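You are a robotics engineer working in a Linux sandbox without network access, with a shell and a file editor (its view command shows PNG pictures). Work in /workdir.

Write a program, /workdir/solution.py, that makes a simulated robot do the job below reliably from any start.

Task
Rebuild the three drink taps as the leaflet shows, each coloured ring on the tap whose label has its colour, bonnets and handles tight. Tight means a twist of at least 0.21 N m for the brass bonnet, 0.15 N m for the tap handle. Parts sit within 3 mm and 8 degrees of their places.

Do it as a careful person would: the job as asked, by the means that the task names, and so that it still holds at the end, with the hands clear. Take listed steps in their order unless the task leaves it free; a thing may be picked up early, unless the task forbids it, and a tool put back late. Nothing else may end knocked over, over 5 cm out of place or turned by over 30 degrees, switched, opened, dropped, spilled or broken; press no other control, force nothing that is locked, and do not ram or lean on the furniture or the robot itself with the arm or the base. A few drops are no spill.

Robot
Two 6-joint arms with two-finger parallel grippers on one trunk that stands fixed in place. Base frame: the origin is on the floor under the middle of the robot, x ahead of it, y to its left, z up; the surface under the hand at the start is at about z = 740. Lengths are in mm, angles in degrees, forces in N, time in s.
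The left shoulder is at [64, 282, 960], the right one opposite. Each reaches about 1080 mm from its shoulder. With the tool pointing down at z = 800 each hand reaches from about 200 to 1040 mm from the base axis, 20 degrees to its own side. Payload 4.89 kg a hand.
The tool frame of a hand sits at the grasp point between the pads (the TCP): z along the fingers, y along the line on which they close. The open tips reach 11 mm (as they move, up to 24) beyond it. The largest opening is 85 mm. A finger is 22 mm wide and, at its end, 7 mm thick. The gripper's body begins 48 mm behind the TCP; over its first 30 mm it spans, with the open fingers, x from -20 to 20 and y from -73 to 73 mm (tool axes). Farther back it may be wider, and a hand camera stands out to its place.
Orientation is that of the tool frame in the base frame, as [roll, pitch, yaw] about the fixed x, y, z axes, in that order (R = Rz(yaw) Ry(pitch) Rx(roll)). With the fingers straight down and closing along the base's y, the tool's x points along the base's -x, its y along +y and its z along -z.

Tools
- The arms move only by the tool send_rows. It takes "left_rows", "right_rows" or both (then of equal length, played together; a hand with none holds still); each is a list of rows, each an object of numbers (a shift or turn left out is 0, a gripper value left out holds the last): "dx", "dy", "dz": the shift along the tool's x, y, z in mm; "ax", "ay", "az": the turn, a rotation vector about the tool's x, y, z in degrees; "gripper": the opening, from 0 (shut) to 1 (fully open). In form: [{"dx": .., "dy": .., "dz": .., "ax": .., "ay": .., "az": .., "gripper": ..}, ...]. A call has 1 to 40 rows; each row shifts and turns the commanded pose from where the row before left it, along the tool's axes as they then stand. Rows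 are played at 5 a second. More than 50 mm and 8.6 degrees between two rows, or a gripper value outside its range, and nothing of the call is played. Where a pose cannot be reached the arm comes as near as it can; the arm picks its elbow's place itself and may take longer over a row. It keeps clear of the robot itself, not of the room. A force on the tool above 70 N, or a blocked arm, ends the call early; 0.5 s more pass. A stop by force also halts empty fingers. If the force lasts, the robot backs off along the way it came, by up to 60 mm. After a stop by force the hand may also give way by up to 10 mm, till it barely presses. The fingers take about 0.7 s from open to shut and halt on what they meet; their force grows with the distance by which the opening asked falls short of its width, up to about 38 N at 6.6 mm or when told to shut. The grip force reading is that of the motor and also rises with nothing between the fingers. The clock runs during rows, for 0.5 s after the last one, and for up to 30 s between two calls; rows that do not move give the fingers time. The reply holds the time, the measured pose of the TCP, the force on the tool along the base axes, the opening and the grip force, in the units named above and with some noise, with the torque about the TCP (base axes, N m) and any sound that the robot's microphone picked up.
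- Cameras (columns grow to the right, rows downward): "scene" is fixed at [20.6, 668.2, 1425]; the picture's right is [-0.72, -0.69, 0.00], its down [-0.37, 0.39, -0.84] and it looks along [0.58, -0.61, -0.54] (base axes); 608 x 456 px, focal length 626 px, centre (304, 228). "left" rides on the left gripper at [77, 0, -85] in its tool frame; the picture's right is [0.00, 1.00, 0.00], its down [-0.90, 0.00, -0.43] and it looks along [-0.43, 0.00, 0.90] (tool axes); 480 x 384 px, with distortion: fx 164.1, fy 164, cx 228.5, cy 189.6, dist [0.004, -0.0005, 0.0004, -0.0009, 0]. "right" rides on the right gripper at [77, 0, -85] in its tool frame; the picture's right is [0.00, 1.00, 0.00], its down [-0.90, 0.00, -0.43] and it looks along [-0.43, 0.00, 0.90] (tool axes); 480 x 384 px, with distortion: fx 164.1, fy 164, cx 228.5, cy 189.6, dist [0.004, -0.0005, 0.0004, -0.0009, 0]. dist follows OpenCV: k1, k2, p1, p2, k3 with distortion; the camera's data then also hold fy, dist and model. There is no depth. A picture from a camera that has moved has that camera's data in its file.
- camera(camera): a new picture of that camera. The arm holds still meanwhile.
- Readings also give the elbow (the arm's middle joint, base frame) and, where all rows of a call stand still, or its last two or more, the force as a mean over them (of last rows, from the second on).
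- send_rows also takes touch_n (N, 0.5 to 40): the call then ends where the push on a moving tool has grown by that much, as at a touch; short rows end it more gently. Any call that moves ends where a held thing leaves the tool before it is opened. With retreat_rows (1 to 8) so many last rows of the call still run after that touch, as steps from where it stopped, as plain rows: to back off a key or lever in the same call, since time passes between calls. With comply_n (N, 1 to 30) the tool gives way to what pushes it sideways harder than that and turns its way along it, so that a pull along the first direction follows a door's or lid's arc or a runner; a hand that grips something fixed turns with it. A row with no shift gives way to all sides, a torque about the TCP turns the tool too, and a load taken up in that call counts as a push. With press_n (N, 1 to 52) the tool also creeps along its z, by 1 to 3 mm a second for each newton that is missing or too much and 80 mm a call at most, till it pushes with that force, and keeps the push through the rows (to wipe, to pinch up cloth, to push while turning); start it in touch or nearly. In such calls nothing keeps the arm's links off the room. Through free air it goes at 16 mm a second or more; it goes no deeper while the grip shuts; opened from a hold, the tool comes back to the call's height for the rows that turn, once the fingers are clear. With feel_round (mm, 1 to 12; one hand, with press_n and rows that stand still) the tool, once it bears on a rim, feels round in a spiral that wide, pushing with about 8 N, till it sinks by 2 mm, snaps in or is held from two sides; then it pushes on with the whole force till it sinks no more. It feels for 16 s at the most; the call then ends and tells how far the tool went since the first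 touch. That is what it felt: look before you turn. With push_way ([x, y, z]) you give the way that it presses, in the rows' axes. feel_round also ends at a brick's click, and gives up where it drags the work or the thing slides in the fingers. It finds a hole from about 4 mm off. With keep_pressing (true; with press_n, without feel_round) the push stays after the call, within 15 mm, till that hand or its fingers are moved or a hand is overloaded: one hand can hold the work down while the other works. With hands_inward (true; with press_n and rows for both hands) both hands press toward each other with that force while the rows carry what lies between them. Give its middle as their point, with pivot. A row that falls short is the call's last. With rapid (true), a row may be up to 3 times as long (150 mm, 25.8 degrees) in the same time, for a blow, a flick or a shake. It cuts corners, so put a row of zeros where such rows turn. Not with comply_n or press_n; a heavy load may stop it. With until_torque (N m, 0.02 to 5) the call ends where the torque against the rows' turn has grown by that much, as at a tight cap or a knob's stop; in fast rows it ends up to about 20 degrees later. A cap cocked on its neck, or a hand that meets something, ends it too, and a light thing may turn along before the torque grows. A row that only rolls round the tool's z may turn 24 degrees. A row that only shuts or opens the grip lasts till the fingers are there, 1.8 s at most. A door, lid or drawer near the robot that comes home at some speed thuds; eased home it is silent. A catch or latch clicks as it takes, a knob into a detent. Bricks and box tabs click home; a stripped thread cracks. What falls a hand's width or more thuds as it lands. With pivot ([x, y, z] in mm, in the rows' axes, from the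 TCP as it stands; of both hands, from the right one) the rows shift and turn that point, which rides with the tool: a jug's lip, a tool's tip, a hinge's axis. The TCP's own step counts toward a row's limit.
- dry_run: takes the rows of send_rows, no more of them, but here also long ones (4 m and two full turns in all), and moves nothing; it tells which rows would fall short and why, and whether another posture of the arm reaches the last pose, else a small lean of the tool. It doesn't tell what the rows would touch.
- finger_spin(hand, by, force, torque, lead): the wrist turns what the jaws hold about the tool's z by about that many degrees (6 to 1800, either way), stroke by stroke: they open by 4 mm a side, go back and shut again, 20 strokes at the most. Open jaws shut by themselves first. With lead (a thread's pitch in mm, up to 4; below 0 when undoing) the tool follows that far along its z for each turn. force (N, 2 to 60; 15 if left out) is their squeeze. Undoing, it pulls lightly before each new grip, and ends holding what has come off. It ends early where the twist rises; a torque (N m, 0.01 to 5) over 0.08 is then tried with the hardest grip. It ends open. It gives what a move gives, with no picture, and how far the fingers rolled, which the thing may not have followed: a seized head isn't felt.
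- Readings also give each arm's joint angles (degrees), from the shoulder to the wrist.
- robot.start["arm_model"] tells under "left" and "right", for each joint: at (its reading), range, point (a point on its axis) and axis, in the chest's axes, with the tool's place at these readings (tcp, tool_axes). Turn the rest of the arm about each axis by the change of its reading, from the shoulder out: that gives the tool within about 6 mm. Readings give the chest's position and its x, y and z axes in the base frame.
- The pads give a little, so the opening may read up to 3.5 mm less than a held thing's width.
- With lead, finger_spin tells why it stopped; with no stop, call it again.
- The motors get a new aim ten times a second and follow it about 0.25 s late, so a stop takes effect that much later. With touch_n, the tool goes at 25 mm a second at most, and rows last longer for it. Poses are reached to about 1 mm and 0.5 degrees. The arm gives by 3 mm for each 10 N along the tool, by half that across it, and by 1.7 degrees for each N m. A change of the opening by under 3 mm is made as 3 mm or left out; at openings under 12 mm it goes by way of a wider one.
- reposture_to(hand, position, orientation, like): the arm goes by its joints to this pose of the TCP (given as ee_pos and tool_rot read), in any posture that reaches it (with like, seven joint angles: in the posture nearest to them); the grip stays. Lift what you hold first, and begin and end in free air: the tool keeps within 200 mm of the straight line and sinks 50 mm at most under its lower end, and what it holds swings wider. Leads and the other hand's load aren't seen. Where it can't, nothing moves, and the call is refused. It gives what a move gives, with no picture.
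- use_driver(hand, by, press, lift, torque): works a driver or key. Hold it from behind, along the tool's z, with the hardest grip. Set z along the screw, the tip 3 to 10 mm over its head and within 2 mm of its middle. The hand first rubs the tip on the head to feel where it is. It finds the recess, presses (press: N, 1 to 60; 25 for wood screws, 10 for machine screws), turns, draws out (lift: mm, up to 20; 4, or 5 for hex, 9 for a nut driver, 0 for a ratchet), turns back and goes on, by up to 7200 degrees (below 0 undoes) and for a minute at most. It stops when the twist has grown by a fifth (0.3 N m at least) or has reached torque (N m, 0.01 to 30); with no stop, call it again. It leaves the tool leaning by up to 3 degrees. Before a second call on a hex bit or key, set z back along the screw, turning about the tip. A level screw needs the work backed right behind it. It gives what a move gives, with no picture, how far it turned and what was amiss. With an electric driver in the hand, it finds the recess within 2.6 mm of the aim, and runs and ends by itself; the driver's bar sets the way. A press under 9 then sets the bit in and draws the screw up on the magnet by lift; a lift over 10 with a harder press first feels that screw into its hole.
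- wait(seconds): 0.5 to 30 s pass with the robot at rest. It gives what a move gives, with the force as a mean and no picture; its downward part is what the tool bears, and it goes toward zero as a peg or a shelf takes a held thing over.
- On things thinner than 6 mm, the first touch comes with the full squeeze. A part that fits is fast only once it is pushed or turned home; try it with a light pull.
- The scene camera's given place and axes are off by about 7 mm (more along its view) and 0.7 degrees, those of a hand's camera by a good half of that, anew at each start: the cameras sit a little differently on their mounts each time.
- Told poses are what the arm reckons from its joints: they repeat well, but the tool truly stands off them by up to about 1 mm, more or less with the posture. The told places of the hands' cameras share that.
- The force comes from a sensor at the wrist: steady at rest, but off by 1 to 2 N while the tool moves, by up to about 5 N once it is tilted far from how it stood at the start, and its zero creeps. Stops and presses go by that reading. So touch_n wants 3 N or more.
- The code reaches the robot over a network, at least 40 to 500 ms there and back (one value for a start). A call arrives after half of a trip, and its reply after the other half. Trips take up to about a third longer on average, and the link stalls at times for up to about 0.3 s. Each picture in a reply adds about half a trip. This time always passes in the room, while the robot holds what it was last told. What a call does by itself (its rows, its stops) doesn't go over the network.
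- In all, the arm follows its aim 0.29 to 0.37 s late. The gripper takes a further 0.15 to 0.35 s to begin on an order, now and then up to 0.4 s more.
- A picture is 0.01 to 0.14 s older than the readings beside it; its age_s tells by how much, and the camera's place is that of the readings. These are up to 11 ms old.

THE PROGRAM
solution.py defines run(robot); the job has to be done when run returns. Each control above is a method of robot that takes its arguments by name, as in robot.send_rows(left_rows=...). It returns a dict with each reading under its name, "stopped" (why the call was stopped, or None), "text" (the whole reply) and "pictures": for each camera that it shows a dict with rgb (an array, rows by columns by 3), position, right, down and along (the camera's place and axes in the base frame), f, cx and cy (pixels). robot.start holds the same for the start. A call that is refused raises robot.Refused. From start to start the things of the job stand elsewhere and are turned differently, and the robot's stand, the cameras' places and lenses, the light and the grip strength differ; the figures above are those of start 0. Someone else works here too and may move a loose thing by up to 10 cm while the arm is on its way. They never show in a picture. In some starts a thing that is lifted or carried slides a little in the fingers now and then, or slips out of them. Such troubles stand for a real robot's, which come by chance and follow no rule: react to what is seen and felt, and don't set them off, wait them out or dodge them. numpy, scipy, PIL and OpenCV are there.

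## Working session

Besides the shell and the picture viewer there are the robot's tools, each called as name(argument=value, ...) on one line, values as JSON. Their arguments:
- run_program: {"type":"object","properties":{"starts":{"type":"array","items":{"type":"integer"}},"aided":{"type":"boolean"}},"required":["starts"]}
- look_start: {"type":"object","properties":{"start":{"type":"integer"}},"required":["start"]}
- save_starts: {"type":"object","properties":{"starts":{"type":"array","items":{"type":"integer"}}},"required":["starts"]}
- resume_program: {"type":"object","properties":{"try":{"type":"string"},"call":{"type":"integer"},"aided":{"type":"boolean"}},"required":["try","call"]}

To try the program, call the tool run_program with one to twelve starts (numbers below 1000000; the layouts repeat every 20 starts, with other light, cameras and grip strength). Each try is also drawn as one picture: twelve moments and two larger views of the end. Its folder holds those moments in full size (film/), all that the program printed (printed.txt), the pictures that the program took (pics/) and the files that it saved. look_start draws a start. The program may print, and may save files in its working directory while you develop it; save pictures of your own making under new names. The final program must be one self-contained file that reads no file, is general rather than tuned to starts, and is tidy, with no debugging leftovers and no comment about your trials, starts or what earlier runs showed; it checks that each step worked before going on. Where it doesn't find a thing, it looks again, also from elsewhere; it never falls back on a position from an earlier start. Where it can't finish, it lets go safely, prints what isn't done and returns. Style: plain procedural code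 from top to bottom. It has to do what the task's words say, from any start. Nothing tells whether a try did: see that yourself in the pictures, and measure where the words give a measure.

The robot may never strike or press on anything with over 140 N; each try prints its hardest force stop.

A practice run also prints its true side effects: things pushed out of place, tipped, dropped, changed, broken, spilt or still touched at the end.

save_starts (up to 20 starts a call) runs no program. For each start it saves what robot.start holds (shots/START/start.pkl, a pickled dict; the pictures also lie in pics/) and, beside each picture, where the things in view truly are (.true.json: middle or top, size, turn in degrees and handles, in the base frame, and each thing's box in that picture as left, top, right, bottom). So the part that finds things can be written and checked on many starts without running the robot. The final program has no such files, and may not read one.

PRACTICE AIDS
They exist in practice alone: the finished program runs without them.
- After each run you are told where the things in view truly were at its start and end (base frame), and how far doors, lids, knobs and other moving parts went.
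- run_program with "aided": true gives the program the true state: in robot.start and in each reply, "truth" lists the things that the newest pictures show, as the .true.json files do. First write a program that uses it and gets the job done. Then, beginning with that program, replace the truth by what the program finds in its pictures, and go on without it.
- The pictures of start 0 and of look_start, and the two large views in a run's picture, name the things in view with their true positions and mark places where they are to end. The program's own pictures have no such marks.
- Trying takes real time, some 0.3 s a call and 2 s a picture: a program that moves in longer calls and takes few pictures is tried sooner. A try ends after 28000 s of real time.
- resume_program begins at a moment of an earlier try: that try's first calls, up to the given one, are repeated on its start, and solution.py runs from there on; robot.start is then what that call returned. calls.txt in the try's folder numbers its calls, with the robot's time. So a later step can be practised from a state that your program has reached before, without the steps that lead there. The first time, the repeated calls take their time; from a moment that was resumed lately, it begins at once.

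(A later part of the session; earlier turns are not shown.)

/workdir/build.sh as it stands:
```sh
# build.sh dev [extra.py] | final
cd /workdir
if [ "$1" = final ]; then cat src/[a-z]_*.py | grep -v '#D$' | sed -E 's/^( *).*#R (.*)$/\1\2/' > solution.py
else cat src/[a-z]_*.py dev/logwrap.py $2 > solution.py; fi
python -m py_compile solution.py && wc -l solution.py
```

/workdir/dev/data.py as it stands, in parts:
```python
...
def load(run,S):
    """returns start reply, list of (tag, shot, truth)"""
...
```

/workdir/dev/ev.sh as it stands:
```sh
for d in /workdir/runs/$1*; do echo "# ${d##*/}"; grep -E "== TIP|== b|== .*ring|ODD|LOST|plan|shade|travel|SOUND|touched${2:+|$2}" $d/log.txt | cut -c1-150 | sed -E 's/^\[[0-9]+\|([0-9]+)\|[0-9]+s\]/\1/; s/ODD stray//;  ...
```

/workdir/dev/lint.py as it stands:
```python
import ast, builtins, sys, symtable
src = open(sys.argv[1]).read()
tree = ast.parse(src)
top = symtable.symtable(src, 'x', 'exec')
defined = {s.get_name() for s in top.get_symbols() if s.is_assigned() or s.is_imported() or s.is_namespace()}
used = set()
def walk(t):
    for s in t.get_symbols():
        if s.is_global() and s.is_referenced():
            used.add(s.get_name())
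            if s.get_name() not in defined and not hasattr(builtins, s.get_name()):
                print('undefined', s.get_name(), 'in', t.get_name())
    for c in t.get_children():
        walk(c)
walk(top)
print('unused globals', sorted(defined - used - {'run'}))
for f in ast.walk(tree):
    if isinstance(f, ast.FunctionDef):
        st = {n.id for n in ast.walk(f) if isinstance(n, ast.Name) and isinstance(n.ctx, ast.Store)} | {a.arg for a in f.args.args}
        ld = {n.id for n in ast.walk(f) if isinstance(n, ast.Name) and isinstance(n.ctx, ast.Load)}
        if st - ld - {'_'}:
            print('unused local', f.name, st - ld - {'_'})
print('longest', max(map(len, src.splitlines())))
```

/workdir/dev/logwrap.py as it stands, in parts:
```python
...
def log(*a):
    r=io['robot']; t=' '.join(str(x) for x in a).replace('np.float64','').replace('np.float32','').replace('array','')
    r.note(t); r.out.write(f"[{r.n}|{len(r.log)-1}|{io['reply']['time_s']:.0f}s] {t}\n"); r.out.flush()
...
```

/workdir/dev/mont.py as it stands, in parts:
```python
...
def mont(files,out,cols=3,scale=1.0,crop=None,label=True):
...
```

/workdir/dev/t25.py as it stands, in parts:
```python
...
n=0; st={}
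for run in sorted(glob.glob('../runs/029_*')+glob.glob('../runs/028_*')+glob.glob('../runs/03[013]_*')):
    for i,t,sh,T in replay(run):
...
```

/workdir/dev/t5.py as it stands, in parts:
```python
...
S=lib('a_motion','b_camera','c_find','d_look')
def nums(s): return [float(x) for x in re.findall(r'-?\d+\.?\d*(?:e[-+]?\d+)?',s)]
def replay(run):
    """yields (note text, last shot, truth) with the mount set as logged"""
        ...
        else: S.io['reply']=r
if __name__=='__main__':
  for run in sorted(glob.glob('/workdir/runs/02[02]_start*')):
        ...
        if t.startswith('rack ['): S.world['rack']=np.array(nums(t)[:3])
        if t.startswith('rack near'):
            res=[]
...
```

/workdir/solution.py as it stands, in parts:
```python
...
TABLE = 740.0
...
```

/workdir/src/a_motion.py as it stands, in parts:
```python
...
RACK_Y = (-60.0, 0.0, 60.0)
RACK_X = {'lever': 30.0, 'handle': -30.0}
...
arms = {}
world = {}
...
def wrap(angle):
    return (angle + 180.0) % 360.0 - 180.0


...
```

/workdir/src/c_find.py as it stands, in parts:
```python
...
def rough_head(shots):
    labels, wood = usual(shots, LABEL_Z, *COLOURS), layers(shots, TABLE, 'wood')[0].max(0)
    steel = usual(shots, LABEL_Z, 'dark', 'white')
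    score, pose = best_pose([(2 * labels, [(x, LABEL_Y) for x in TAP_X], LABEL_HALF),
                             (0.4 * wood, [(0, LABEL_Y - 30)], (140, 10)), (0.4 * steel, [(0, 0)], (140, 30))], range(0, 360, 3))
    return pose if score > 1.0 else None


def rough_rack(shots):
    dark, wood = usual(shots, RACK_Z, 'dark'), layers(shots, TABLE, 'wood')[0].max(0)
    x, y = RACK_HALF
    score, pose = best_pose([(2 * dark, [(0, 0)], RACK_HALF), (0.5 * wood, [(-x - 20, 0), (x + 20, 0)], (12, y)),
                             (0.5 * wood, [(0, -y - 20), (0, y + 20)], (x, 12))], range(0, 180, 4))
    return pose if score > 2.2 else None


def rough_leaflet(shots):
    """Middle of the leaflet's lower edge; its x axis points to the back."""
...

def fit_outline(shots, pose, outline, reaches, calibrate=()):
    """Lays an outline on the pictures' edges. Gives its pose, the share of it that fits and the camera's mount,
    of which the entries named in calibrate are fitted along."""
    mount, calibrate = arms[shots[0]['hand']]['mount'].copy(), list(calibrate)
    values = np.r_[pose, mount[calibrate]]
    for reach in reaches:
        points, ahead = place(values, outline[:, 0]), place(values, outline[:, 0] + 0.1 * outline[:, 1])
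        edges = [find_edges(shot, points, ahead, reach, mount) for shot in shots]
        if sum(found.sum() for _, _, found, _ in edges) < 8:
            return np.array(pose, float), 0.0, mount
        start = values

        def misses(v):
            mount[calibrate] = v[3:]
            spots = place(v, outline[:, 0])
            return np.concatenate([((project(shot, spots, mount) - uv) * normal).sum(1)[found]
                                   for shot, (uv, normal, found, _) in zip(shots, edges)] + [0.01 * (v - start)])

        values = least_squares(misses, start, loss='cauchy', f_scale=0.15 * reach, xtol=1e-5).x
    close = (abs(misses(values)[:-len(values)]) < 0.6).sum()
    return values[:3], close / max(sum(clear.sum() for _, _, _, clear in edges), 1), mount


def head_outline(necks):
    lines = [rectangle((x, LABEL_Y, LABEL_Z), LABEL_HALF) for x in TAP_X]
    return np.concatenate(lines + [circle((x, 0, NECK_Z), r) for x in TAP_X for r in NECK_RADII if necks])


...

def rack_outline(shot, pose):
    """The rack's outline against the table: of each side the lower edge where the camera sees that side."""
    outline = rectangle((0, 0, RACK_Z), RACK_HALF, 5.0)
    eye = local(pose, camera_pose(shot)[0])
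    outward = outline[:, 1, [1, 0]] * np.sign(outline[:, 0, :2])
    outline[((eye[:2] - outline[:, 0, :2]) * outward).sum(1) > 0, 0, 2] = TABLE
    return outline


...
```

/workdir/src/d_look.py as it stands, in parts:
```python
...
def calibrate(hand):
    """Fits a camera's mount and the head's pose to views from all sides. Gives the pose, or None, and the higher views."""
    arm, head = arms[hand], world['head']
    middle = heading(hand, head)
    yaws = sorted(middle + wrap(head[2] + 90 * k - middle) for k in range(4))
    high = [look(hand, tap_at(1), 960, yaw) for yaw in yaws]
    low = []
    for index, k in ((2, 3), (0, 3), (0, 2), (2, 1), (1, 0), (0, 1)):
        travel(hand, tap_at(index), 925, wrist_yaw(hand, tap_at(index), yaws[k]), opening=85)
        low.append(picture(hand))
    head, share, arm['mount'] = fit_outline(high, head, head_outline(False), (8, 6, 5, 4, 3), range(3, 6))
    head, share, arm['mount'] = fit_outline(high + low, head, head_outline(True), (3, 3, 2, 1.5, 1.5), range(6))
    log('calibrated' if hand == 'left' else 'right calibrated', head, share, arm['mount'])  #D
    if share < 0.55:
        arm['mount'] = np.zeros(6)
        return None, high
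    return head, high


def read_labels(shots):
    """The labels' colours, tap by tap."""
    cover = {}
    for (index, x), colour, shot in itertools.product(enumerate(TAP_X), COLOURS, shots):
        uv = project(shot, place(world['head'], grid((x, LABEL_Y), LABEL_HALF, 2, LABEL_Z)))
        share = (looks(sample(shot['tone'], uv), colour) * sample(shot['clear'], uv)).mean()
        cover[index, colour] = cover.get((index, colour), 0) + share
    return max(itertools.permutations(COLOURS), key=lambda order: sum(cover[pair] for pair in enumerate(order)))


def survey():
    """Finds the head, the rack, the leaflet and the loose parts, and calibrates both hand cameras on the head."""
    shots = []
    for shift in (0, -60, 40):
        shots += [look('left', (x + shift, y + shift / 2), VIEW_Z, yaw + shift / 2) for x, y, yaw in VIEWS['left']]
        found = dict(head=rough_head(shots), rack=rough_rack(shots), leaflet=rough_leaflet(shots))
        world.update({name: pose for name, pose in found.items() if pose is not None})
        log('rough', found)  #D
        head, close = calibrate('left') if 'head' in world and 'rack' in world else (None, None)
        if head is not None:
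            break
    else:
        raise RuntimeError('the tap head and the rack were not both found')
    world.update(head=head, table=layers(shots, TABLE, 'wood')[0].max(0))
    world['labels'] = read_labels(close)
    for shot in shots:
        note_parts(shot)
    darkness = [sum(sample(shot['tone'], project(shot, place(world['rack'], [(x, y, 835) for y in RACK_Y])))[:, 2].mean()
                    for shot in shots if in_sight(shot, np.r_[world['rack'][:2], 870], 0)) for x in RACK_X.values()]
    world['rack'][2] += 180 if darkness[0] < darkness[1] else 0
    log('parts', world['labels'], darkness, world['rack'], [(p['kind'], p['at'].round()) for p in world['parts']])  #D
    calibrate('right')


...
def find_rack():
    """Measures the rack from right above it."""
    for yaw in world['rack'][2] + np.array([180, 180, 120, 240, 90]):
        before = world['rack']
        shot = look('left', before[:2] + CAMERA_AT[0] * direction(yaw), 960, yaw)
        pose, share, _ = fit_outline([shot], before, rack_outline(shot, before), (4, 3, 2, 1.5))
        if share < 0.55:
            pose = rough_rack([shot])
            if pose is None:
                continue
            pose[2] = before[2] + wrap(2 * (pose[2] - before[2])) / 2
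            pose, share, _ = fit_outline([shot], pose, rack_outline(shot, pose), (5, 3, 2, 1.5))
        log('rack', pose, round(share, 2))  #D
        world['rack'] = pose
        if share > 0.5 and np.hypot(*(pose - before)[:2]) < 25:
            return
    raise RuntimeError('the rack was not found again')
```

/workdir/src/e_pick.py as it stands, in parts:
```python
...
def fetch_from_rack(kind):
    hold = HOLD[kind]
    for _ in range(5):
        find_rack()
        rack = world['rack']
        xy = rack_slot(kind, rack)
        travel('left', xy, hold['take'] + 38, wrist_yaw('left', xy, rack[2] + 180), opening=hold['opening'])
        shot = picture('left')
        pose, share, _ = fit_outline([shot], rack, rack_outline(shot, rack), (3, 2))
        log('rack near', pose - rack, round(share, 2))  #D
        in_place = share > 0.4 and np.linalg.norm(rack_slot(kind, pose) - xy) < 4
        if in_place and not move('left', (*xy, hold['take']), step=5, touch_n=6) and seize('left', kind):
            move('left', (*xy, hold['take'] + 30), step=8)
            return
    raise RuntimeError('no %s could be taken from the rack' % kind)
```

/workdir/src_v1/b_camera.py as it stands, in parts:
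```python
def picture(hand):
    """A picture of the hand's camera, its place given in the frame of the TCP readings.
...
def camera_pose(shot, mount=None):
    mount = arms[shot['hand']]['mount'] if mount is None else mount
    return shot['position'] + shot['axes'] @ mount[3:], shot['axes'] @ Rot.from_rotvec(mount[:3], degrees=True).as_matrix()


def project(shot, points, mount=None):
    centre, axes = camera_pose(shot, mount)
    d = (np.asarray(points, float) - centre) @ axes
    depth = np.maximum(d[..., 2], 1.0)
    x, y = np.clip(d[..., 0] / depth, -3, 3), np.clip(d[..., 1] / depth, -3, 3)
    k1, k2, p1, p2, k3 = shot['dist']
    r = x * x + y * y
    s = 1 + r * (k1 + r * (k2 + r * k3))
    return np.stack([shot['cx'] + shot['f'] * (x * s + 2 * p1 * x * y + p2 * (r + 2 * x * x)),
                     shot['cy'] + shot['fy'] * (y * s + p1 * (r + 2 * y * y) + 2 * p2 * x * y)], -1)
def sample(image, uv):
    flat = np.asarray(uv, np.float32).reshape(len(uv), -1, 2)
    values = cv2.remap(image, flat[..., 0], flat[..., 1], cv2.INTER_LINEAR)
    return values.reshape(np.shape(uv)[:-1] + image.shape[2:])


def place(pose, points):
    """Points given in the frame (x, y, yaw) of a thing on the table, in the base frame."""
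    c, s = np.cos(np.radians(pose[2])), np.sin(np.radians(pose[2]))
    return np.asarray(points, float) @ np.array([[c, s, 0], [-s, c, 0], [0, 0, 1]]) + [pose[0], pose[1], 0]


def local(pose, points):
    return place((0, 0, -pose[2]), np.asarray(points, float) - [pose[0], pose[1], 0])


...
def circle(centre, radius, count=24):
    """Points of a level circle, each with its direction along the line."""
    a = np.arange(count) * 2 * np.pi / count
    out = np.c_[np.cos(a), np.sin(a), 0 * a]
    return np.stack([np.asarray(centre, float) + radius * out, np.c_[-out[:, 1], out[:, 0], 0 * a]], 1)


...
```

View /workdir/v/a.png

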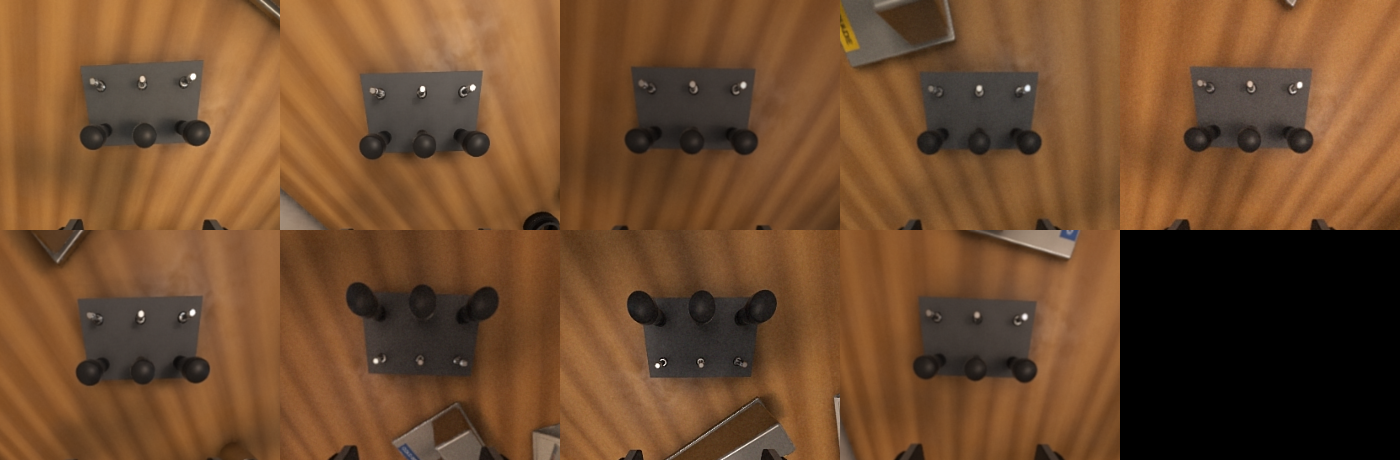

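```bash
cd /workdir; python - <<'E'
def sub(p,a,b):
    s=open(p).read(); assert s.count(a)==1,(p,a,s.count(a)); open(p,'w').write(s.replace(a,b))
s=open('src/d_look.py').read()
old=s[s.index("    darkness = ["):s.index("    log('parts'")]
sub('src/d_look.py',old,"    orient_rack(find_rack())\n")
sub('src/d_look.py',"world['labels'], darkness, world['rack']","world['labels'], [], world['rack']")
sub('src/d_look.py','''    """Measures the rack from right above it."""''','''    """Measures the rack from right above it, and gives that picture.""" '''.rstrip())
sub('src/d_look.py','''< 25:
            return
    raise RuntimeError('the rack was not found again')
''','''< 25:
            return shot
    raise RuntimeError('the rack was not found again')


def orient_rack(shot):
    """Seen from above, the handles' dark tops stand out over the rack's edge on their side; the levers do not."""
    tops = [[(1.2 * RACK_X[kind], y, 850) for y in RACK_Y] for kind in ('lever', 'handle')]
    levers, handles = sample(shot['tone'], project(shot, place(world['rack'], tops)))[..., 2].mean(1)
    log('sides', round(levers - handles, 2))  #D
    world['rack'][2] += 180 if levers < handles else 0
''')
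E
cd dev; cat > t27.py <<'E'
from t5 import *
S.log=lambda *a: None
np.set_printoptions(precision=2)
V={}
def add(k,v,run): V.setdefault(k,[]).append((float(v),run[-12:]))
real=S.best_pose; last=[]
def spy(p,y): r=real(p,y); last.append(r[0]); return r
S.best_pose=spy
for run in sorted(glob.glob('../runs/028_*')+glob.glob('../runs/03[0134]_*')):
    for l in open(run+'/log.txt'):
        t=l.split('] ',1)[1]
        if t.startswith('calibrated'): add('cal',nums(t)[3],run)
        if t.startswith('right cal'): add('rcal',nums(t)[3],run)
        if t.startswith('rack ['): add('rack',nums(t)[3],run)
        if t.startswith('rack near'): add('racknear',nums(t)[3],run); add('racknear -shift',-np.hypot(*nums(t)[:2]),run)
        if re.match(r'head \d',t): add('head',nums(t)[1],run); add('head -shift',-np.hypot(*nums(t)[2:4]),run)
        if t.startswith('take ') and 'touched' not in t: add('take '+t.split()[2],float(t.split()[-3]),run)
        if t.startswith('room'): add('room',nums(t)[0],run)
    shots=[]
    for i,t,sh,T in replay(run):
        if t=='camera': shots.append(sh)
        if len(shots)==6: break
    last.clear(); S.rough_head(shots); S.rough_rack(shots); S.rough_leaflet(shots)
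    for k,v in zip(('rough head','rough rack','rough leaflet'),last): add(k,v,run)
for k,v in V.items():
    v.sort(); print(k,len(v),'median',round(v[len(v)//2][0],2),[(round(a,2),b[-3:]) for a,b in v[:6]])
E
python t27.py
```

```text
cal 30 median 0.78 [(0.31, '214'), (0.46, '214'), (0.71, '224'), (0.72, '222'), (0.74, '210'), (0.74, '212')]
rcal 28 median 0.78 [(0.67, '212'), (0.71, '219'), (0.72, '228'), (0.73, '223'), (0.73, '132'), (0.74, '222')]
rack 169 median 0.68 [(0.44, '210'), (0.45, '135'), (0.46, '135'), (0.46, '219'), (0.48, '135'), (0.48, '135')]
racknear 160 median 0.71 [(0.45, '210'), (0.47, '215'), (0.47, '225'), (0.48, '124'), (0.48, '218'), (0.49, '213')]
racknear -shift 160 median -0.79 [(-3.01, '216'), (-2.62, '124'), (-2.46, '222'), (-2.4, '132'), (-2.39, '213'), (-2.36, '218')]
head 368 median 0.94 [(0.69, '212'), (0.7, '210'), (0.72, '212'), (0.72, '223'), (0.72, '224'), (0.73, '216')]
head -shift 368 median -0.34 [(-1.98, '210'), (-1.71, '225'), (-1.38, '212'), (-1.36, '137'), (-1.34, '216'), (-1.32, '219')]
room 373 median 61.4 [(-1.0, '124'), (-0.9, '124'), (3.7, '224'), (5.3, '216'), (8.8, '210'), (9.0, '225')]
take bush 118 median 0.97 [(0.02, '217'), (0.03, '218'), (0.03, '225'), (0.05, '223'), (0.92, '217'), (0.93, '220')]
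take bonnet 95 median 0.94 [(0.78, '135'), (0.8, '212'), (0.83, '223'), (0.85, '132'), (0.85, '132'), (0.85, '224')]
take blue 30 median 0.92 [(0.84, '218'), (0.88, '124'), (0.89, '221'), (0.89, '223'), (0.89, '224'), (0.9, '216')]
take red 28 median 0.92 [(0.87, '223'), (0.88, '223'), (0.89, '135'), (0.91, '205'), (0.91, '212'), (0.91, '124')]
take yellow 29 median 0.9 [(0.72, '224'), (0.75, '222'), (0.84, '224'), (0.85, '132'), (0.87, '223'), (0.89, '205')]
rough head 28 median 1.99 [(1.69, '214'), (1.78, '224'), (1.79, '228'), (1.83, '124'), (1.84, '124'), (1.85, '212')]
rough rack 28 median 2.8 [(2.63, '210'), (2.72, '215'), (2.72, '135'), (2.73, '228'), (2.73, '135'), (2.74, '227')]
rough leaflet 28 median 2.29 [(1.71, '213'), (2.21, '226'), (2.21, '124'), (2.21, '124'), (2.21, '224'), (2.24, '209')]
```

```bash
cd /workdir; head -8 runs/031_start214/log.txt | cut -c1-200; for r in 028_start210 030_start135 031_start135 033_start219; do echo $r; grep -E "rack|== (lever|handle)" runs/$r/log.txt | grep -v rough | sed -E 's/^\[[0-9]+\|([0-9]+)\|[0-9]+s\]/\1/; s/\[[^]]*\]//' | tr '\n' ';'; echo; done; for r in 217 218 223 225; do grep -E "take .* bush" runs/033_start$r/log.txt | cut -c1-120; echo; done; python - <<'E'
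import json,glob
for s in (13,14):
    for f in glob.glob(f'/workdir/shots/{s}/pics/*scene*.true.json'):
        print(s,[(t['name'],t['centre'],t['yaw']) for t in json.load(open(f))['things'] if any(w in t['name'] for w in('head','leaf','rack'))])
E
grep rough runs/030_start213/log.txt
```

```text
[13|14|20s] rough {'head': ([570.,  15., 357.]), 'rack': ([575., 285., 112.]), 'leaflet': ([ 775., -120.,    0.])}
[44|46|61s] calibrated [573.67   9.   355.34] 0.4550709406200736 [  0.64  -0.47   0.08   2.38  10.4  -13.88]
[57|60|81s] rough {'head': ([570.,  15., 357.]), 'rack': ([575., 285., 112.]), 'leaflet': ([ 780., -120.,   -2.])}
[88|92|121s] calibrated [568.23  10.42 358.48] 0.3122053431115767 [  0.23  -0.25   0.14   1.07  12.19 -30.27]
[101|106|141s] rough {'head': ([570.,  15., 357.]), 'rack': ([575., 285., 112.]), 'leaflet': ([ 785., -115.,   -2.])}
[132|138|184s] calibrated [576.64  11.46 355.78] 0.78994708994709 [ 0.11 -0.34  0.05  1.66  3.43  7.64]
[132|139|184s] parts ('blue', 'red', 'yellow') [(-3.3217773), (-0.8102441)] [575. 285. 292.] [('bush', ([ 559., -231.])), ('yellow ring', ([ 470., -308.])), ('bonnet', ([ 553., -178.])), ('red ring', 
[165|173|233s] right calibrated [576.78  12.73 355.76] 0.7994117647058824 [-0.04 -0.14 -0.61 -2.76  2.01  1.5 ]
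028_start210
83 == lever 0;88 rack  0.7;92 rack near  0.84;108 == lever 1;112 rack  0.58;116 rack near  0.81;132 == lever 2;136 rack  0.63;140 rack near  0.77;487 == handle 0;491 rack  0.44;494 rack  0.67;498 rack near  0.62;550 == handle 1;555 rack  0.61;560 rack near  0.57;606 == handle 2;611 rack  0.75;616 rack near  0.45;
030_start135
86 rack  0.64;90 rack near  0.86;110 rack  0.45;113 rack  0.64;117 rack near  0.56;222 == lever 0;227 rack  0.54;231 rack near  0.84;245 == lever 1;249 rack  0.56;253 rack near  0.82;267 == lever 2;271 rack  0.48;274 rack  0.53;278 rack near  0.8;
031_start135
214 == lever 0;219 rack  0.48;222 rack  0.5;225 rack  0.69;229 rack near  0.8;243 == lever 1;247 rack  0.63;251 rack near  0.82;265 == lever 2;269 rack  0.46;272 rack  0.62;276 rack near  0.75;849 == handle 0;853 rack  0.61;857 rack near  0.56;904 == handle 1;909 rack  0.71;914 rack near  0.69;965 == handle 2;970 rack  0.63;975 rack near  0.52;
033_start219
82 == lever 0;87 rack  0.6;91 rack near  0.82;105 == lever 1;109 rack  0.63;113 rack near  0.8;127 == lever 2;131 rack  0.48;134 rack  0.46;137 rack  0.62;141 rack near  0.82;475 == handle 0;479 rack  0.49;482 rack  0.58;486 rack near  0.65;539 == handle 1;544 rack  0.56;549 rack near  0.72;595 == handle 2;600 rack  0.69;605 rack near  0.59;
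[133|155|191s] take left bush [ 396.75 -276.75] [ 8.88 -9.5 ] -9 0.02 0.0 blue
[141|165|204s] take left bush [ 480.  -237.5] [0.26 0.49] -3 0.96 0.94 blue
[158|190|232s] take left bush [ 489.5 -300.5] [ 0.11 -0.02] -10 0.97 1.0 blue
[176|216|265s] take right bush [ 730. -125.] [4.35 2.32] 18 0.92 0.79 blue
[192|236|295s] take left bush [ 575. -205.] [ 1.34 -0.24] -6 0.97 0.98 blue

[133|155|188s] take left bush [ 421.5  -126.75] [ 0.12 -1.02] 5 0.97 0.81 blue
[151|181|221s] take right bush [ 668.5  -297.25] [ 0.29 -0.33] 4 0.98 1.0 blue
[164|198|246s] take left bush [ 575. -205.] [6.25 1.  ] 4 0.03 0.0 red
[172|208|258s] take left bush [ 522.   -228.25] [-0.14 -0.97] 5 0.97 0.85 blue
[190|234|291s] take right bush [ 751. -268.] [-0.38 -0.73] 1 0.98 1.0 blue
[203|251|316s] take left bush [ 635. -150.] [0.07 0.02] 5 0.96 0.83 blue

[134|157|235s] take left bush [673.5  38.5] [0.62 0.58] -136 0.97 0.83 blue
[151|182|264s] take left bush [722.75  -3.  ] [0.37 0.75] -83 0.98 1.0 blue
[169|208|301s] take right bush [ 712.  -178.5] [-5.62 -3.25] -86 0.05 0.0 yellow
[179|220|323s] take left bush [709.25 -98.5 ] [0.25 0.33] -144 0.96 0.98 blue

[134|156|222s] take left bush [373.75   5.75] [-9.5   1.25] -3 0.03 0.0 blue
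[142|166|237s] take left bush [409.75 -38.25] [ 0.22 -0.19] 56 0.98 0.75 blue
[159|191|266s] take left bush [ 529.75 -135.5 ] [-0.01 -0.06] 1 0.97 0.77 blue
[176|216|295s] take left bush [741.25 -14.75] [0.67 0.15] -133 0.94 0.75 blue

13 [('tap head', [768.0, 44.0, 796.0], -87.0)]
14 [('tap head', [578.0, 32.0, 796.0], -4.0)]
[13|14|21s] rough {'head': ([740.,  45., 273.]), 'rack': ([650., 300., 108.]), 'leaflet': ([ 865., -180.,    4.])}
```

```bash
cd /workdir/dev; nproc; cat > t28.py <<'E'
from t5 import *
import time, multiprocessing as mp
S.log=lambda *a: None
def sets(run):
    shots=[]; out=[]
    for i,t,sh,T in replay(run):
        if t=='camera': shots.append(sh)
        if t.startswith('rough'): rough=np.array(eval(t[6:])['head'])
        if t.startswith('calibrated') or t.startswith('right calibrated'): out.append([shots[-10:],rough,np.array(nums(t))])
        if t.startswith('right calibrated'): break
    good=[o for o in out if o[2][3]>0.6 and o[0][0]['hand']=='left'][-1][2]
    return [(s,r,good) for s,r,_ in out if s[0]['hand']=='left']
def once(shots,head):
    arm=S.arms['left']; arm['mount']=np.zeros(6)
    head,share,arm['mount']=S.fit_outline(shots[:4],head,S.head_outline(False),(8,6,5,4,3),range(3,6))
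    return S.fit_outline(shots,head,S.head_outline(True),(3,3,2,1.5,1.5),range(6))
def job(run):
    res=[]
    for shots,rough,good in sets(run):
        t=time.time(); line=[]
        for d in ((0,0),(6,0),(-6,0),(0,6),(0,-6),(6,6),(6,-6),(-6,6),(-6,-6)):
            h,s,m=once(shots,np.r_[S.place(rough,(*d,0))[:2],rough[2]])
            line.append(f"{s:.2f}"+('' if np.hypot(*(h-good[:3])[:2])<0.5 else '!'))
        res.append(f"{run[-12:]} err {S.local(rough,(*good[:2],0))[:2]} {S.wrap(good[2]-rough[2]):.1f} mount {good[7:10]} "+' '.join(line)+f' {(time.time()-t)/9:.1f}s')
    return res
if __name__=='__main__':
    cv2.setNumThreads(1)
    with mp.Pool(4) as p:
        for r in p.imap(job,sorted(glob.glob('../runs/028_*')+glob.glob('../runs/03[0134]_*'))): print('\n'.join(r),flush=True)
E
OMP_NUM_THREADS=1 timeout 570 python t28.py
```

```text
2
028_start132 err [ 0.3 -2.8] -0.5 mount [ 1.2 -0.9 -6.3] 0.78 0.78 0.78 0.78 0.78 0.78 0.78 0.78 0.78 0.5s
028_start137 err [ 0.6 -5. ] -1.8 mount [-0.1 -2.9  1.7] 0.81 0.81 0.81 0.81 0.81 0.81 0.81 0.80 0.81 0.5s
028_start205 err [-1.6 -5.4] 1.3 mount [-3.1 -6.5  1.9] 0.79 0.79 0.79 0.79 0.79 0.31! 0.79 0.37! 0.79 0.6s
028_start209 err [1.3 3.2] -0.6 mount [-2.8  2.1  4. ] 0.82 0.83 0.82 0.82 0.82 0.82 0.82 0.82 0.82 0.5s
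028_start210 err [-5.2  1. ] 0.1 mount [-1.4  5.8 -2.4] 0.74 0.73 0.73 0.74 0.73 0.74 0.73 0.74 0.73 0.5s
028_start211 err [ 2.1 -1.2] -1.0 mount [-1.6  2.2 -1.3] 0.83 0.83 0.82 0.82 0.82 0.82 0.83 0.82 0.82 0.5s
030_start124 err [-2.6 -1.1] 1.1 mount [ 0.5 -1.9 -4.3] 0.76 0.77 0.77 0.39! 0.77 0.38! 0.77 0.38! 0.76 0.7s
030_start135 err [-0.2 -0.9] 0.4 mount [-4.8  2.5  0.2] 0.82 0.82 0.82 0.82 0.82 0.82 0.82 0.82 0.82 0.4s
030_start212 err [4.  3.2] -0.5 mount [-2.7 -1.5  1.4] 0.74 0.74 0.74 0.74 0.74 0.74 0.74 0.38! 0.74 0.5s
030_start213 err [2.6 8.4] 0.3 mount [-2.   1.6 13.4] 0.77 0.77 0.77 0.76 0.24! 0.77 0.25! 0.35! 0.23! 0.7s
031_start124 err [-2.5 -1.2] 1.2 mount [ 0.5 -1.6 -4. ] 0.76 0.76 0.76 0.39! 0.76 0.39! 0.76 0.38! 0.76 0.7s
031_start135 err [-0.3 -0.9] 0.4 mount [-4.7  2.7  0.4] 0.81 0.81 0.81 0.81 0.81 0.80 0.81 0.81 0.80 0.5s
031_start214 err [ 6.8 -3.2] -1.2 mount [1.7 3.4 7.6] 0.46! 0.81 0.37! 0.34! 0.45! 0.41! 0.81 0.28! 0.38! 0.8s
031_start214 err [ 6.8 -3.2] -1.2 mount [1.7 3.4 7.6] 0.31! 0.41! 0.40! 0.36! 0.43! 0.40! 0.80 0.32! 0.40! 0.8s
031_start214 err [ 6.8 -3.2] -1.2 mount [1.7 3.4 7.6] 0.79 0.79 0.39! 0.35! 0.79 0.35! 0.79 0.31! 0.40! 0.8s
033_start215 err [ 4.6 -0.2] 0.4 mount [-4.7 -3.1  1.8] 0.80 0.81 0.39! 0.80 0.81 0.80 0.80 0.38! 0.41! 0.7s
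033_start216 err [-2.5  0.3] -1.7 mount [-0.2 -4.1  3.3] 0.80 0.80 0.80 0.80 0.80 0.35! 0.80 0.80 0.80 0.6s
033_start217 err [-5.3 -0.7] 1.2 mount [ 1.8  2.9 -7.1] 0.81 0.81 0.81 0.80 0.81 0.81 0.81 0.81 0.80 0.5s
033_start218 err [ 6.5 -5. ] 0.5 mount [-4.   0.  -1.5] 0.79 0.79 0.39! 0.79 0.79 0.79 0.79 0.39! 0.39! 0.6s
033_start219 err [1.2 0.6] 0.3 mount [-0.3 -2.1 -0.4] 0.77 0.77 0.77 0.77 0.77 0.77 0.77 0.77 0.42! 0.6s
033_start220 err [3.3 2.2] 0.8 mount [ 0.3  3.  -0.1] 0.82 0.82 0.40! 0.82 0.82 0.82 0.81 0.37! 0.82 0.5s
033_start221 err [ 4.6 -0.8] -0.9 mount [ 3.7 -1.6  6.1] 0.83 0.83 0.43! 0.83 0.43! 0.83 0.83 0.39! 0.38! 0.6s
033_start222 err [0.7 6.3] 0.3 mount [2.6 1.4 9.9] 0.72 0.72 0.72 0.72 0.72 0.72 0.72 0.72 0.72 0.5s
033_start223 err [ 3.6 -1.5] -0.6 mount [-2.6 -2.9 -2.4] 0.75 0.75 0.38! 0.75 0.75 0.75 0.75 0.38! 0.38! 0.6s
033_start224 err [-3.5  3.6] 1.2 mount [ 0.9  2.4 -3.4] 0.71 0.71 0.71 0.71 0.27! 0.71 0.28! 0.71 0.27! 0.6s
033_start225 err [-6.4 -1.6] 1.4 mount [ 2.1 -3.4  1.2] 0.78 0.36! 0.78 0.79 0.78 0.37! 0.78 0.78 0.78 0.6s
033_start226 err [-3.6  1.7] -0.8 mount [0.3 2.9 2. ] 0.82 0.82 0.82 0.82 0.82 0.82 0.82 0.82 0.82 0.5s
034_start227 err [2.1 4.1] -0.5 mount [-0.5  2.3  3.6] 0.78 0.78 0.41! 0.78 0.78 0.78 0.78 0.40! 0.78 0.5s
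034_start228 err [-0.2  0.5] 0.3 mount [-2.8 -0.6 -0.1] 0.77 0.77 0.47! 0.42! 0.77 0.43! 0.77 0.42! 0.46! 0.4s
034_start229 err [-2.9  2.2] -0.5 mount [-0.7  2.1 -6.3] 0.78 0.78 0.77 0.77 0.78 0.77 0.78 0.78 0.77 0.3s
```

```bash
cd /workdir; python - <<'E'
def sub(p,a,b):
    s=open(p).read(); assert s.count(a)==1,(p,a,s.count(a)); open(p,'w').write(s.replace(a,b))
s=open('src/d_look.py').read()
old=s[s.index("    head, share, arm['mount'] = fit_outline(high, head"):s.index("def read_labels")]
sub('src/d_look.py',old,'''    for x, y in itertools.product((0, -7, 7), repeat=2):
        pose, share, arm['mount'] = fit_outline(high, head + [x, y, 0], head_outline(False), (8, 6, 5, 4, 3), range(3, 6))
        pose, share, arm['mount'] = fit_outline(high + low, pose, head_outline(True), (3, 3, 2, 1.5, 1.5), range(6))
        log('missed fit' if share <= 0.57 else 'calibrated' if hand == 'left' else 'right calibrated', pose, share, arm['mount'])  #D
        if share > 0.57:
            return pose, high
        arm['mount'] = np.zeros(6)
    return None, high


''')
E
cd dev; cat > t29.py <<'E'
from t5 import *
S.log=lambda *a: None
np.set_printoptions(precision=2)
rng=np.random.default_rng(0); R={'over':[], 'near':[]}; L=[]; tiles=[]
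for run in sorted(glob.glob('../runs/028_*')+glob.glob('../runs/03[13]_*')):
    shots=[]; LT=None
    for i,t,sh,T in replay(run):
        if t=='camera':
            shots.append(sh)
            for x in T or []:
                if x['name']=='tap leaflet': LT=x
        if t.startswith('rough'): rough=eval(t[6:])['leaflet']
        if t.startswith('calibrated'): again=S.rough_leaflet(shots[:6]); again2=S.rough_leaflet(shots[:6]+shots[-10:-6])
        if t.startswith('rack ['): rack=np.array(nums(t)[:3]); k='over'; reaches=(4,3,2,1.5); sc=15
        elif t.startswith('rack near'): k='near'; reaches=(3,2); sc=8
        else: continue
        ref=rack if k=='over' else rack+nums(t)[:3]
        if nums(t)[3]<0.49 and len(tiles)<12:
            im=np.ascontiguousarray(sh['rgb'][...,::-1]); im=cv2.resize(im,None,fx=1.0,fy=1.0)
            for u in S.project(sh,S.place(ref,S.rack_outline(sh,ref)[:,0])): cv2.circle(im,tuple(int(round(v)) for v in u),0,(0,255,0),-1)
            tiles.append(im[:260,60:400])
        for n in range(6):
            p0=ref+np.r_[rng.uniform(-sc,sc,2),rng.uniform(-4,4)]
            p,s,_=S.fit_outline([sh],p0,S.rack_outline(sh,p0),reaches)
            e=max(np.hypot(*(S.place(p,(30,y,0))-S.place(ref,(30,y,0)))[:2]) for y in (-60,60))
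            R[k].append((e,s,np.hypot(*(p-p0)[:2])))
    if LT:
        tp=np.r_[LT['centre'][:2],LT['yaw']+90]
        print(run[-3:],*[None if r is None else np.r_[S.local(tp,(*r[:2],0))[:2],r[2]-tp[2]].round() for r in (rough,again,again2)])
for k,v in R.items():
    v=np.array(v)
    for lo,hi in ((0,1),(1,2),(2,4),(4,8),(8,99)):
        m=(v[:,0]>=lo)&(v[:,0]<hi); print(k,lo,hi,m.sum(),np.percentile(v[m,1],[0,5,50,95,100]) if m.any() else '')
mont(tiles,'/workdir/v/a.png',4)
E
python t29.py
```

```text
137 [-90.  -5.   0.] [-95.  -5.   0.] [-95.  -5.   0.]
210 [-96. -15.   0.] [-91.  -5.   0.] [-91.  -5.   0.]
211 [-94. -11.  -1.] [-94. -11.  -1.] [-93.  -6.  -1.]
216 [-90.  -6.   0.] [-95.  -6.   0.] [-95.  -6.   0.]
222 [-100.  -21.    0.] [-95.  -6.   0.] [-95.  -6.   0.]
223 [-91.  -9.   0.] [-96.  -9.   0.] [-96.  -9.   0.]
224 [-94.  -2.  -1.] [-94.  -2.  -1.] [-94.  -2.  -1.]
225 [-93. -15.  -1.] [-98. -10.  -1.] [-98. -10.  -1.]
over 0 1 240 [0.44 0.5  0.67 0.8  0.85]
over 1 2 5 [0.33 0.36 0.46 0.51 0.51]
over 2 4 0 
over 4 8 37 [0.18 0.18 0.26 0.49 0.53]
over 8 99 504 [0.   0.   0.28 0.52 0.57]
near 0 1 226 [0.22 0.41 0.59 0.84 0.86]
near 1 2 66 [0.38 0.39 0.57 0.85 0.85]
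near 2 4 45 [0.19 0.22 0.63 0.84 0.84]
near 4 8 252 [0.   0.18 0.4  0.85 0.87]
near 8 99 151 [0.   0.   0.23 0.67 0.86]
```

View /workdir/v/a.png

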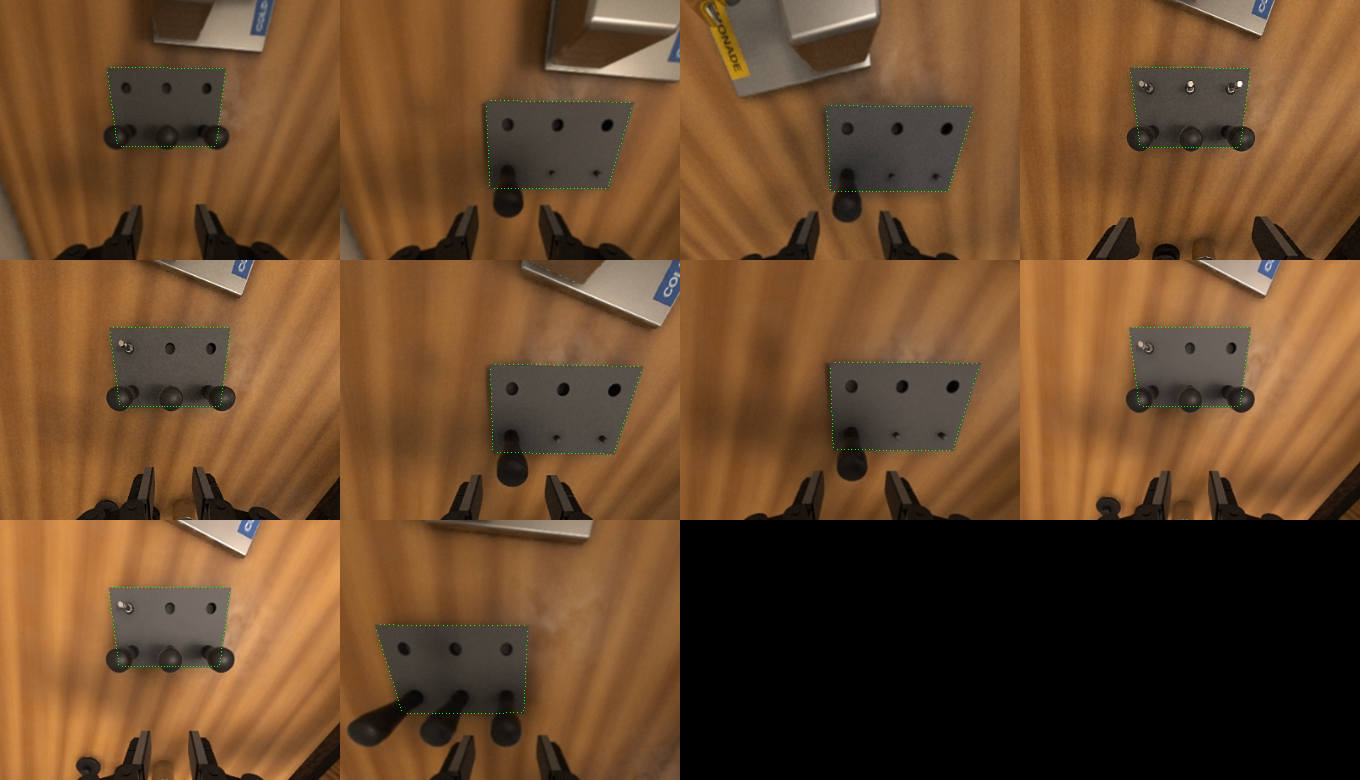

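```bash
cd /workdir; python - <<'E'
def sub(p,a,b):
    s=open(p).read(); assert s.count(a)==1,(p,a,s.count(a)); open(p,'w').write(s.replace(a,b))
sub('src/c_find.py',"def fit_outline(shots, pose, outline, reaches, calibrate=()):","def fit_outline(shots, pose, outline, reaches, calibrate=(), within=0.6):")
sub('src/c_find.py',"[:-len(values)]) < 0.6).sum()","[:-len(values)]) < within).sum()")
E
cd dev; cat > t30.py <<'E'
from t5 import *
S.log=lambda *a: None
np.set_printoptions(precision=2)
rng=np.random.default_rng(0); R={'over':[], 'near':[]}
for run in sorted(glob.glob('../runs/028_*')+glob.glob('../runs/03[013]_*')):
    for i,t,sh,T in replay(run):
        if t.startswith('rack ['): rack=np.array(nums(t)[:3]); k='over'; reaches=(4,3,2,1.5); sc=15
        elif t.startswith('rack near'): k='near'; reaches=(3,2); sc=30
        else: continue
        for n in range(4):
            p0=rack+(np.r_[rng.uniform(-sc,sc,2),rng.uniform(-4,4)] if n else 0)
            ss=[]
            for w in (0.6,1.0,1.4):
                p,s,_=S.fit_outline([sh],p0,S.rack_outline(sh,p0),reaches,within=w); ss.append(s)
            e=max(np.hypot(*(S.place(p,(30,y,0))-S.place(rack,(30,y,0)))[:2]) for y in (-60,60))
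            R[k].append((n,e,np.hypot(*(p-p0)[:2]),*ss))
for k,v in R.items():
    v=np.array(v)
    print(k,'as run',np.percentile(v[v[:,0]==0,3:],[0,2,50],axis=0).tolist())
    m=(v[:,1]>4.5)&((v[:,2]<4)|(k=='over')); print(k,'wrong',m.sum(),np.percentile(v[m,3:],[50,95,100],axis=0).tolist())
E
python t30.py | sed -E 's/(\.[0-9]{2})[0-9]+/\1/g'
```

```text
over as run [[0.44, 0.65, 0.71], [0.46, 0.67, 0.72], [0.67, 0.77, 0.80]]
over wrong 311 [[0.25, 0.33, 0.35], [0.51, 0.56, 0.58], [0.58, 0.59, 0.60]]
near as run [[0.45, 0.50, 0.50], [0.48, 0.58, 0.67], [0.70, 0.78, 0.82]]
near wrong 340 [[0.0, 0.0, 0.0], [0.66, 0.66, 0.67], [0.85, 0.87, 0.97]]
```

```bash
cd /workdir; python - <<'E'
def sub(p,a,b):
    s=open(p).read(); assert s.count(a)==1,(p,a,s.count(a)); open(p,'w').write(s.replace(a,b))
sub('src/c_find.py','''def rack_outline(shot, pose):
    """The rack's outline against the table: of each side the lower edge where the camera sees that side."""''','''def fit_rack(shot, pose, reaches):
    """Fits the rack's outline against the table: of each side the lower edge where the camera sees that side."""''')
sub('src/c_find.py','''> 0, 0, 2] = TABLE
    return outline
''','''> 0, 0, 2] = TABLE
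    return fit_outline([shot], pose, outline, reaches, within=1.4)[:2]
''')
sub('src/d_look.py','''        pose, share, _ = fit_outline([shot], before, rack_outline(shot, before), (4, 3, 2, 1.5))
        if share < 0.55:''','''        pose, share = fit_rack(shot, before, (4, 3, 2, 1.5))
        if share < 0.65:''')
sub('src/d_look.py',"pose, share, _ = fit_outline([shot], pose, rack_outline(shot, pose), (5, 3, 2, 1.5))","pose, share = fit_rack(shot, pose, (5, 3, 2, 1.5))")
sub('src/d_look.py',"if share > 0.5 and np.hypot(*(pose - before)[:2]) < 25:","if share > 0.62 and np.hypot(*(pose - before)[:2]) < 25:")
sub('src/e_pick.py',"pose, share, _ = fit_outline([shot], rack, rack_outline(shot, rack), (3, 2))","pose, share = fit_rack(shot, rack, (3, 2))")
sub('src/d_look.py','''        found = dict(head=rough_head(shots), rack=rough_rack(shots), leaflet=rough_leaflet(shots))
        world.update({name: pose for name, pose in found.items() if pose is not None})
        log('rough', found)  #D
''','''        note_fixtures(shots)
''')
sub('src/d_look.py','''    world.update(head=head, table=''','''    note_fixtures(shots)
    world.update(head=head, table=''')
sub('src/d_look.py','''def survey():''','''def note_fixtures(shots):
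    found = dict(head=rough_head(shots), rack=rough_rack(shots), leaflet=rough_leaflet(shots))
    world.update({name: pose for name, pose in found.items() if pose is not None})
    log('rough', found)  #D


def survey():''')
E
sed -n '/^def calibrate/,/^def head_in_place/p;/^def find_rack/,$p' src/d_look.py; sh build.sh final; python dev/lint.py solution.py; sh build.sh dev
```

```text
def calibrate(hand):
    """Fits a camera's mount and the head's pose to views from all sides. Gives the pose, or None, and the higher views."""
    arm, head = arms[hand], world['head']
    middle = heading(hand, head)
    yaws = sorted(middle + wrap(head[2] + 90 * k - middle) for k in range(4))
    high = [look(hand, tap_at(1), 960, yaw) for yaw in yaws]
    low = []
    for index, k in ((2, 3), (0, 3), (0, 2), (2, 1), (1, 0), (0, 1)):
        travel(hand, tap_at(index), 925, wrist_yaw(hand, tap_at(index), yaws[k]), opening=85)
        low.append(picture(hand))
    for x, y in itertools.product((0, -7, 7), repeat=2):
        pose, share, arm['mount'] = fit_outline(high, head + [x, y, 0], head_outline(False), (8, 6, 5, 4, 3), range(3, 6))
        pose, share, arm['mount'] = fit_outline(high + low, pose, head_outline(True), (3, 3, 2, 1.5, 1.5), range(6))
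        log('missed fit' if share <= 0.57 else 'calibrated' if hand == 'left' else 'right calibrated', pose, share, arm['mount'])  #D
        if share > 0.57:
            return pose, high
        arm['mount'] = np.zeros(6)
    return None, high


def read_labels(shots):
    """The labels' colours, tap by tap."""
    cover = {}
    for (index, x), colour, shot in itertools.product(enumerate(TAP_X), COLOURS, shots):
        uv = project(shot, place(world['head'], grid((x, LABEL_Y), LABEL_HALF, 2, LABEL_Z)))
        share = (looks(sample(shot['tone'], uv), colour) * sample(shot['clear'], uv)).mean()
        cover[index, colour] = cover.get((index, colour), 0) + share
    return max(itertools.permutations(COLOURS), key=lambda order: sum(cover[pair] for pair in enumerate(order)))


def note_fixtures(shots):
    found = dict(head=rough_head(shots), rack=rough_rack(shots), leaflet=rough_leaflet(shots))
    world.update({name: pose for name, pose in found.items() if pose is not None})
    log('rough', found)  #D


def survey():
    """Finds the head, the rack, the leaflet and the loose parts, and calibrates both hand cameras on the head."""
    shots = []
    for shift in (0, -60, 40):
        shots += [look('left', (x + shift, y + shift / 2), VIEW_Z, yaw + shift / 2) for x, y, yaw in VIEWS['left']]
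        note_fixtures(shots)
        head, close = calibrate('left') if 'head' in world and 'rack' in world else (None, None)
        if head is not None:
            break
    else:
        raise RuntimeError('the tap head and the rack were not both found')
    note_fixtures(shots)
    world.update(head=head, table=layers(shots, TABLE, 'wood')[0].max(0))
    world['labels'] = read_labels(close)
    for shot in shots:
        note_parts(shot)
    orient_rack(find_rack())
    log('parts', world['labels'], [], world['rack'], [(p['kind'], p['at'].round()) for p in world['parts']])  #D
    calibrate('right')


def head_in_place(shot, index, frontal):
def find_rack():
    """Measures the rack from right above it, and gives that picture."""
    for yaw in world['rack'][2] + np.array([180, 180, 120, 240, 90]):
        before = world['rack']
        shot = look('left', before[:2] + CAMERA_AT[0] * direction(yaw), 960, yaw)
        pose, share = fit_rack(shot, before, (4, 3, 2, 1.5))
        if share < 0.65:
            pose = rough_rack([shot])
            if pose is None:
                continue
            pose[2] = before[2] + wrap(2 * (pose[2] - before[2])) / 2
            pose, share = fit_rack(shot, pose, (5, 3, 2, 1.5))
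        log('rack', pose, round(share, 2))  #D
        world['rack'] = pose
        if share > 0.62 and np.hypot(*(pose - before)[:2]) < 25:
            return shot
    raise RuntimeError('the rack was not found again')


def orient_rack(shot):
    """Seen from above, the handles' dark tops stand out over the rack's edge on their side; the levers do not."""
    tops = [[(1.2 * RACK_X[kind], y, 850) for y in RACK_Y] for kind in ('lever', 'handle')]
    levers, handles = sample(shot['tone'], project(shot, place(world['rack'], tops)))[..., 2].mean(1)
    log('sides', round(levers - handles, 2))  #D
    world['rack'][2] += 180 if levers < handles else 0
1116 solution.py
unused globals []
longest 133
1179 solution.py
```

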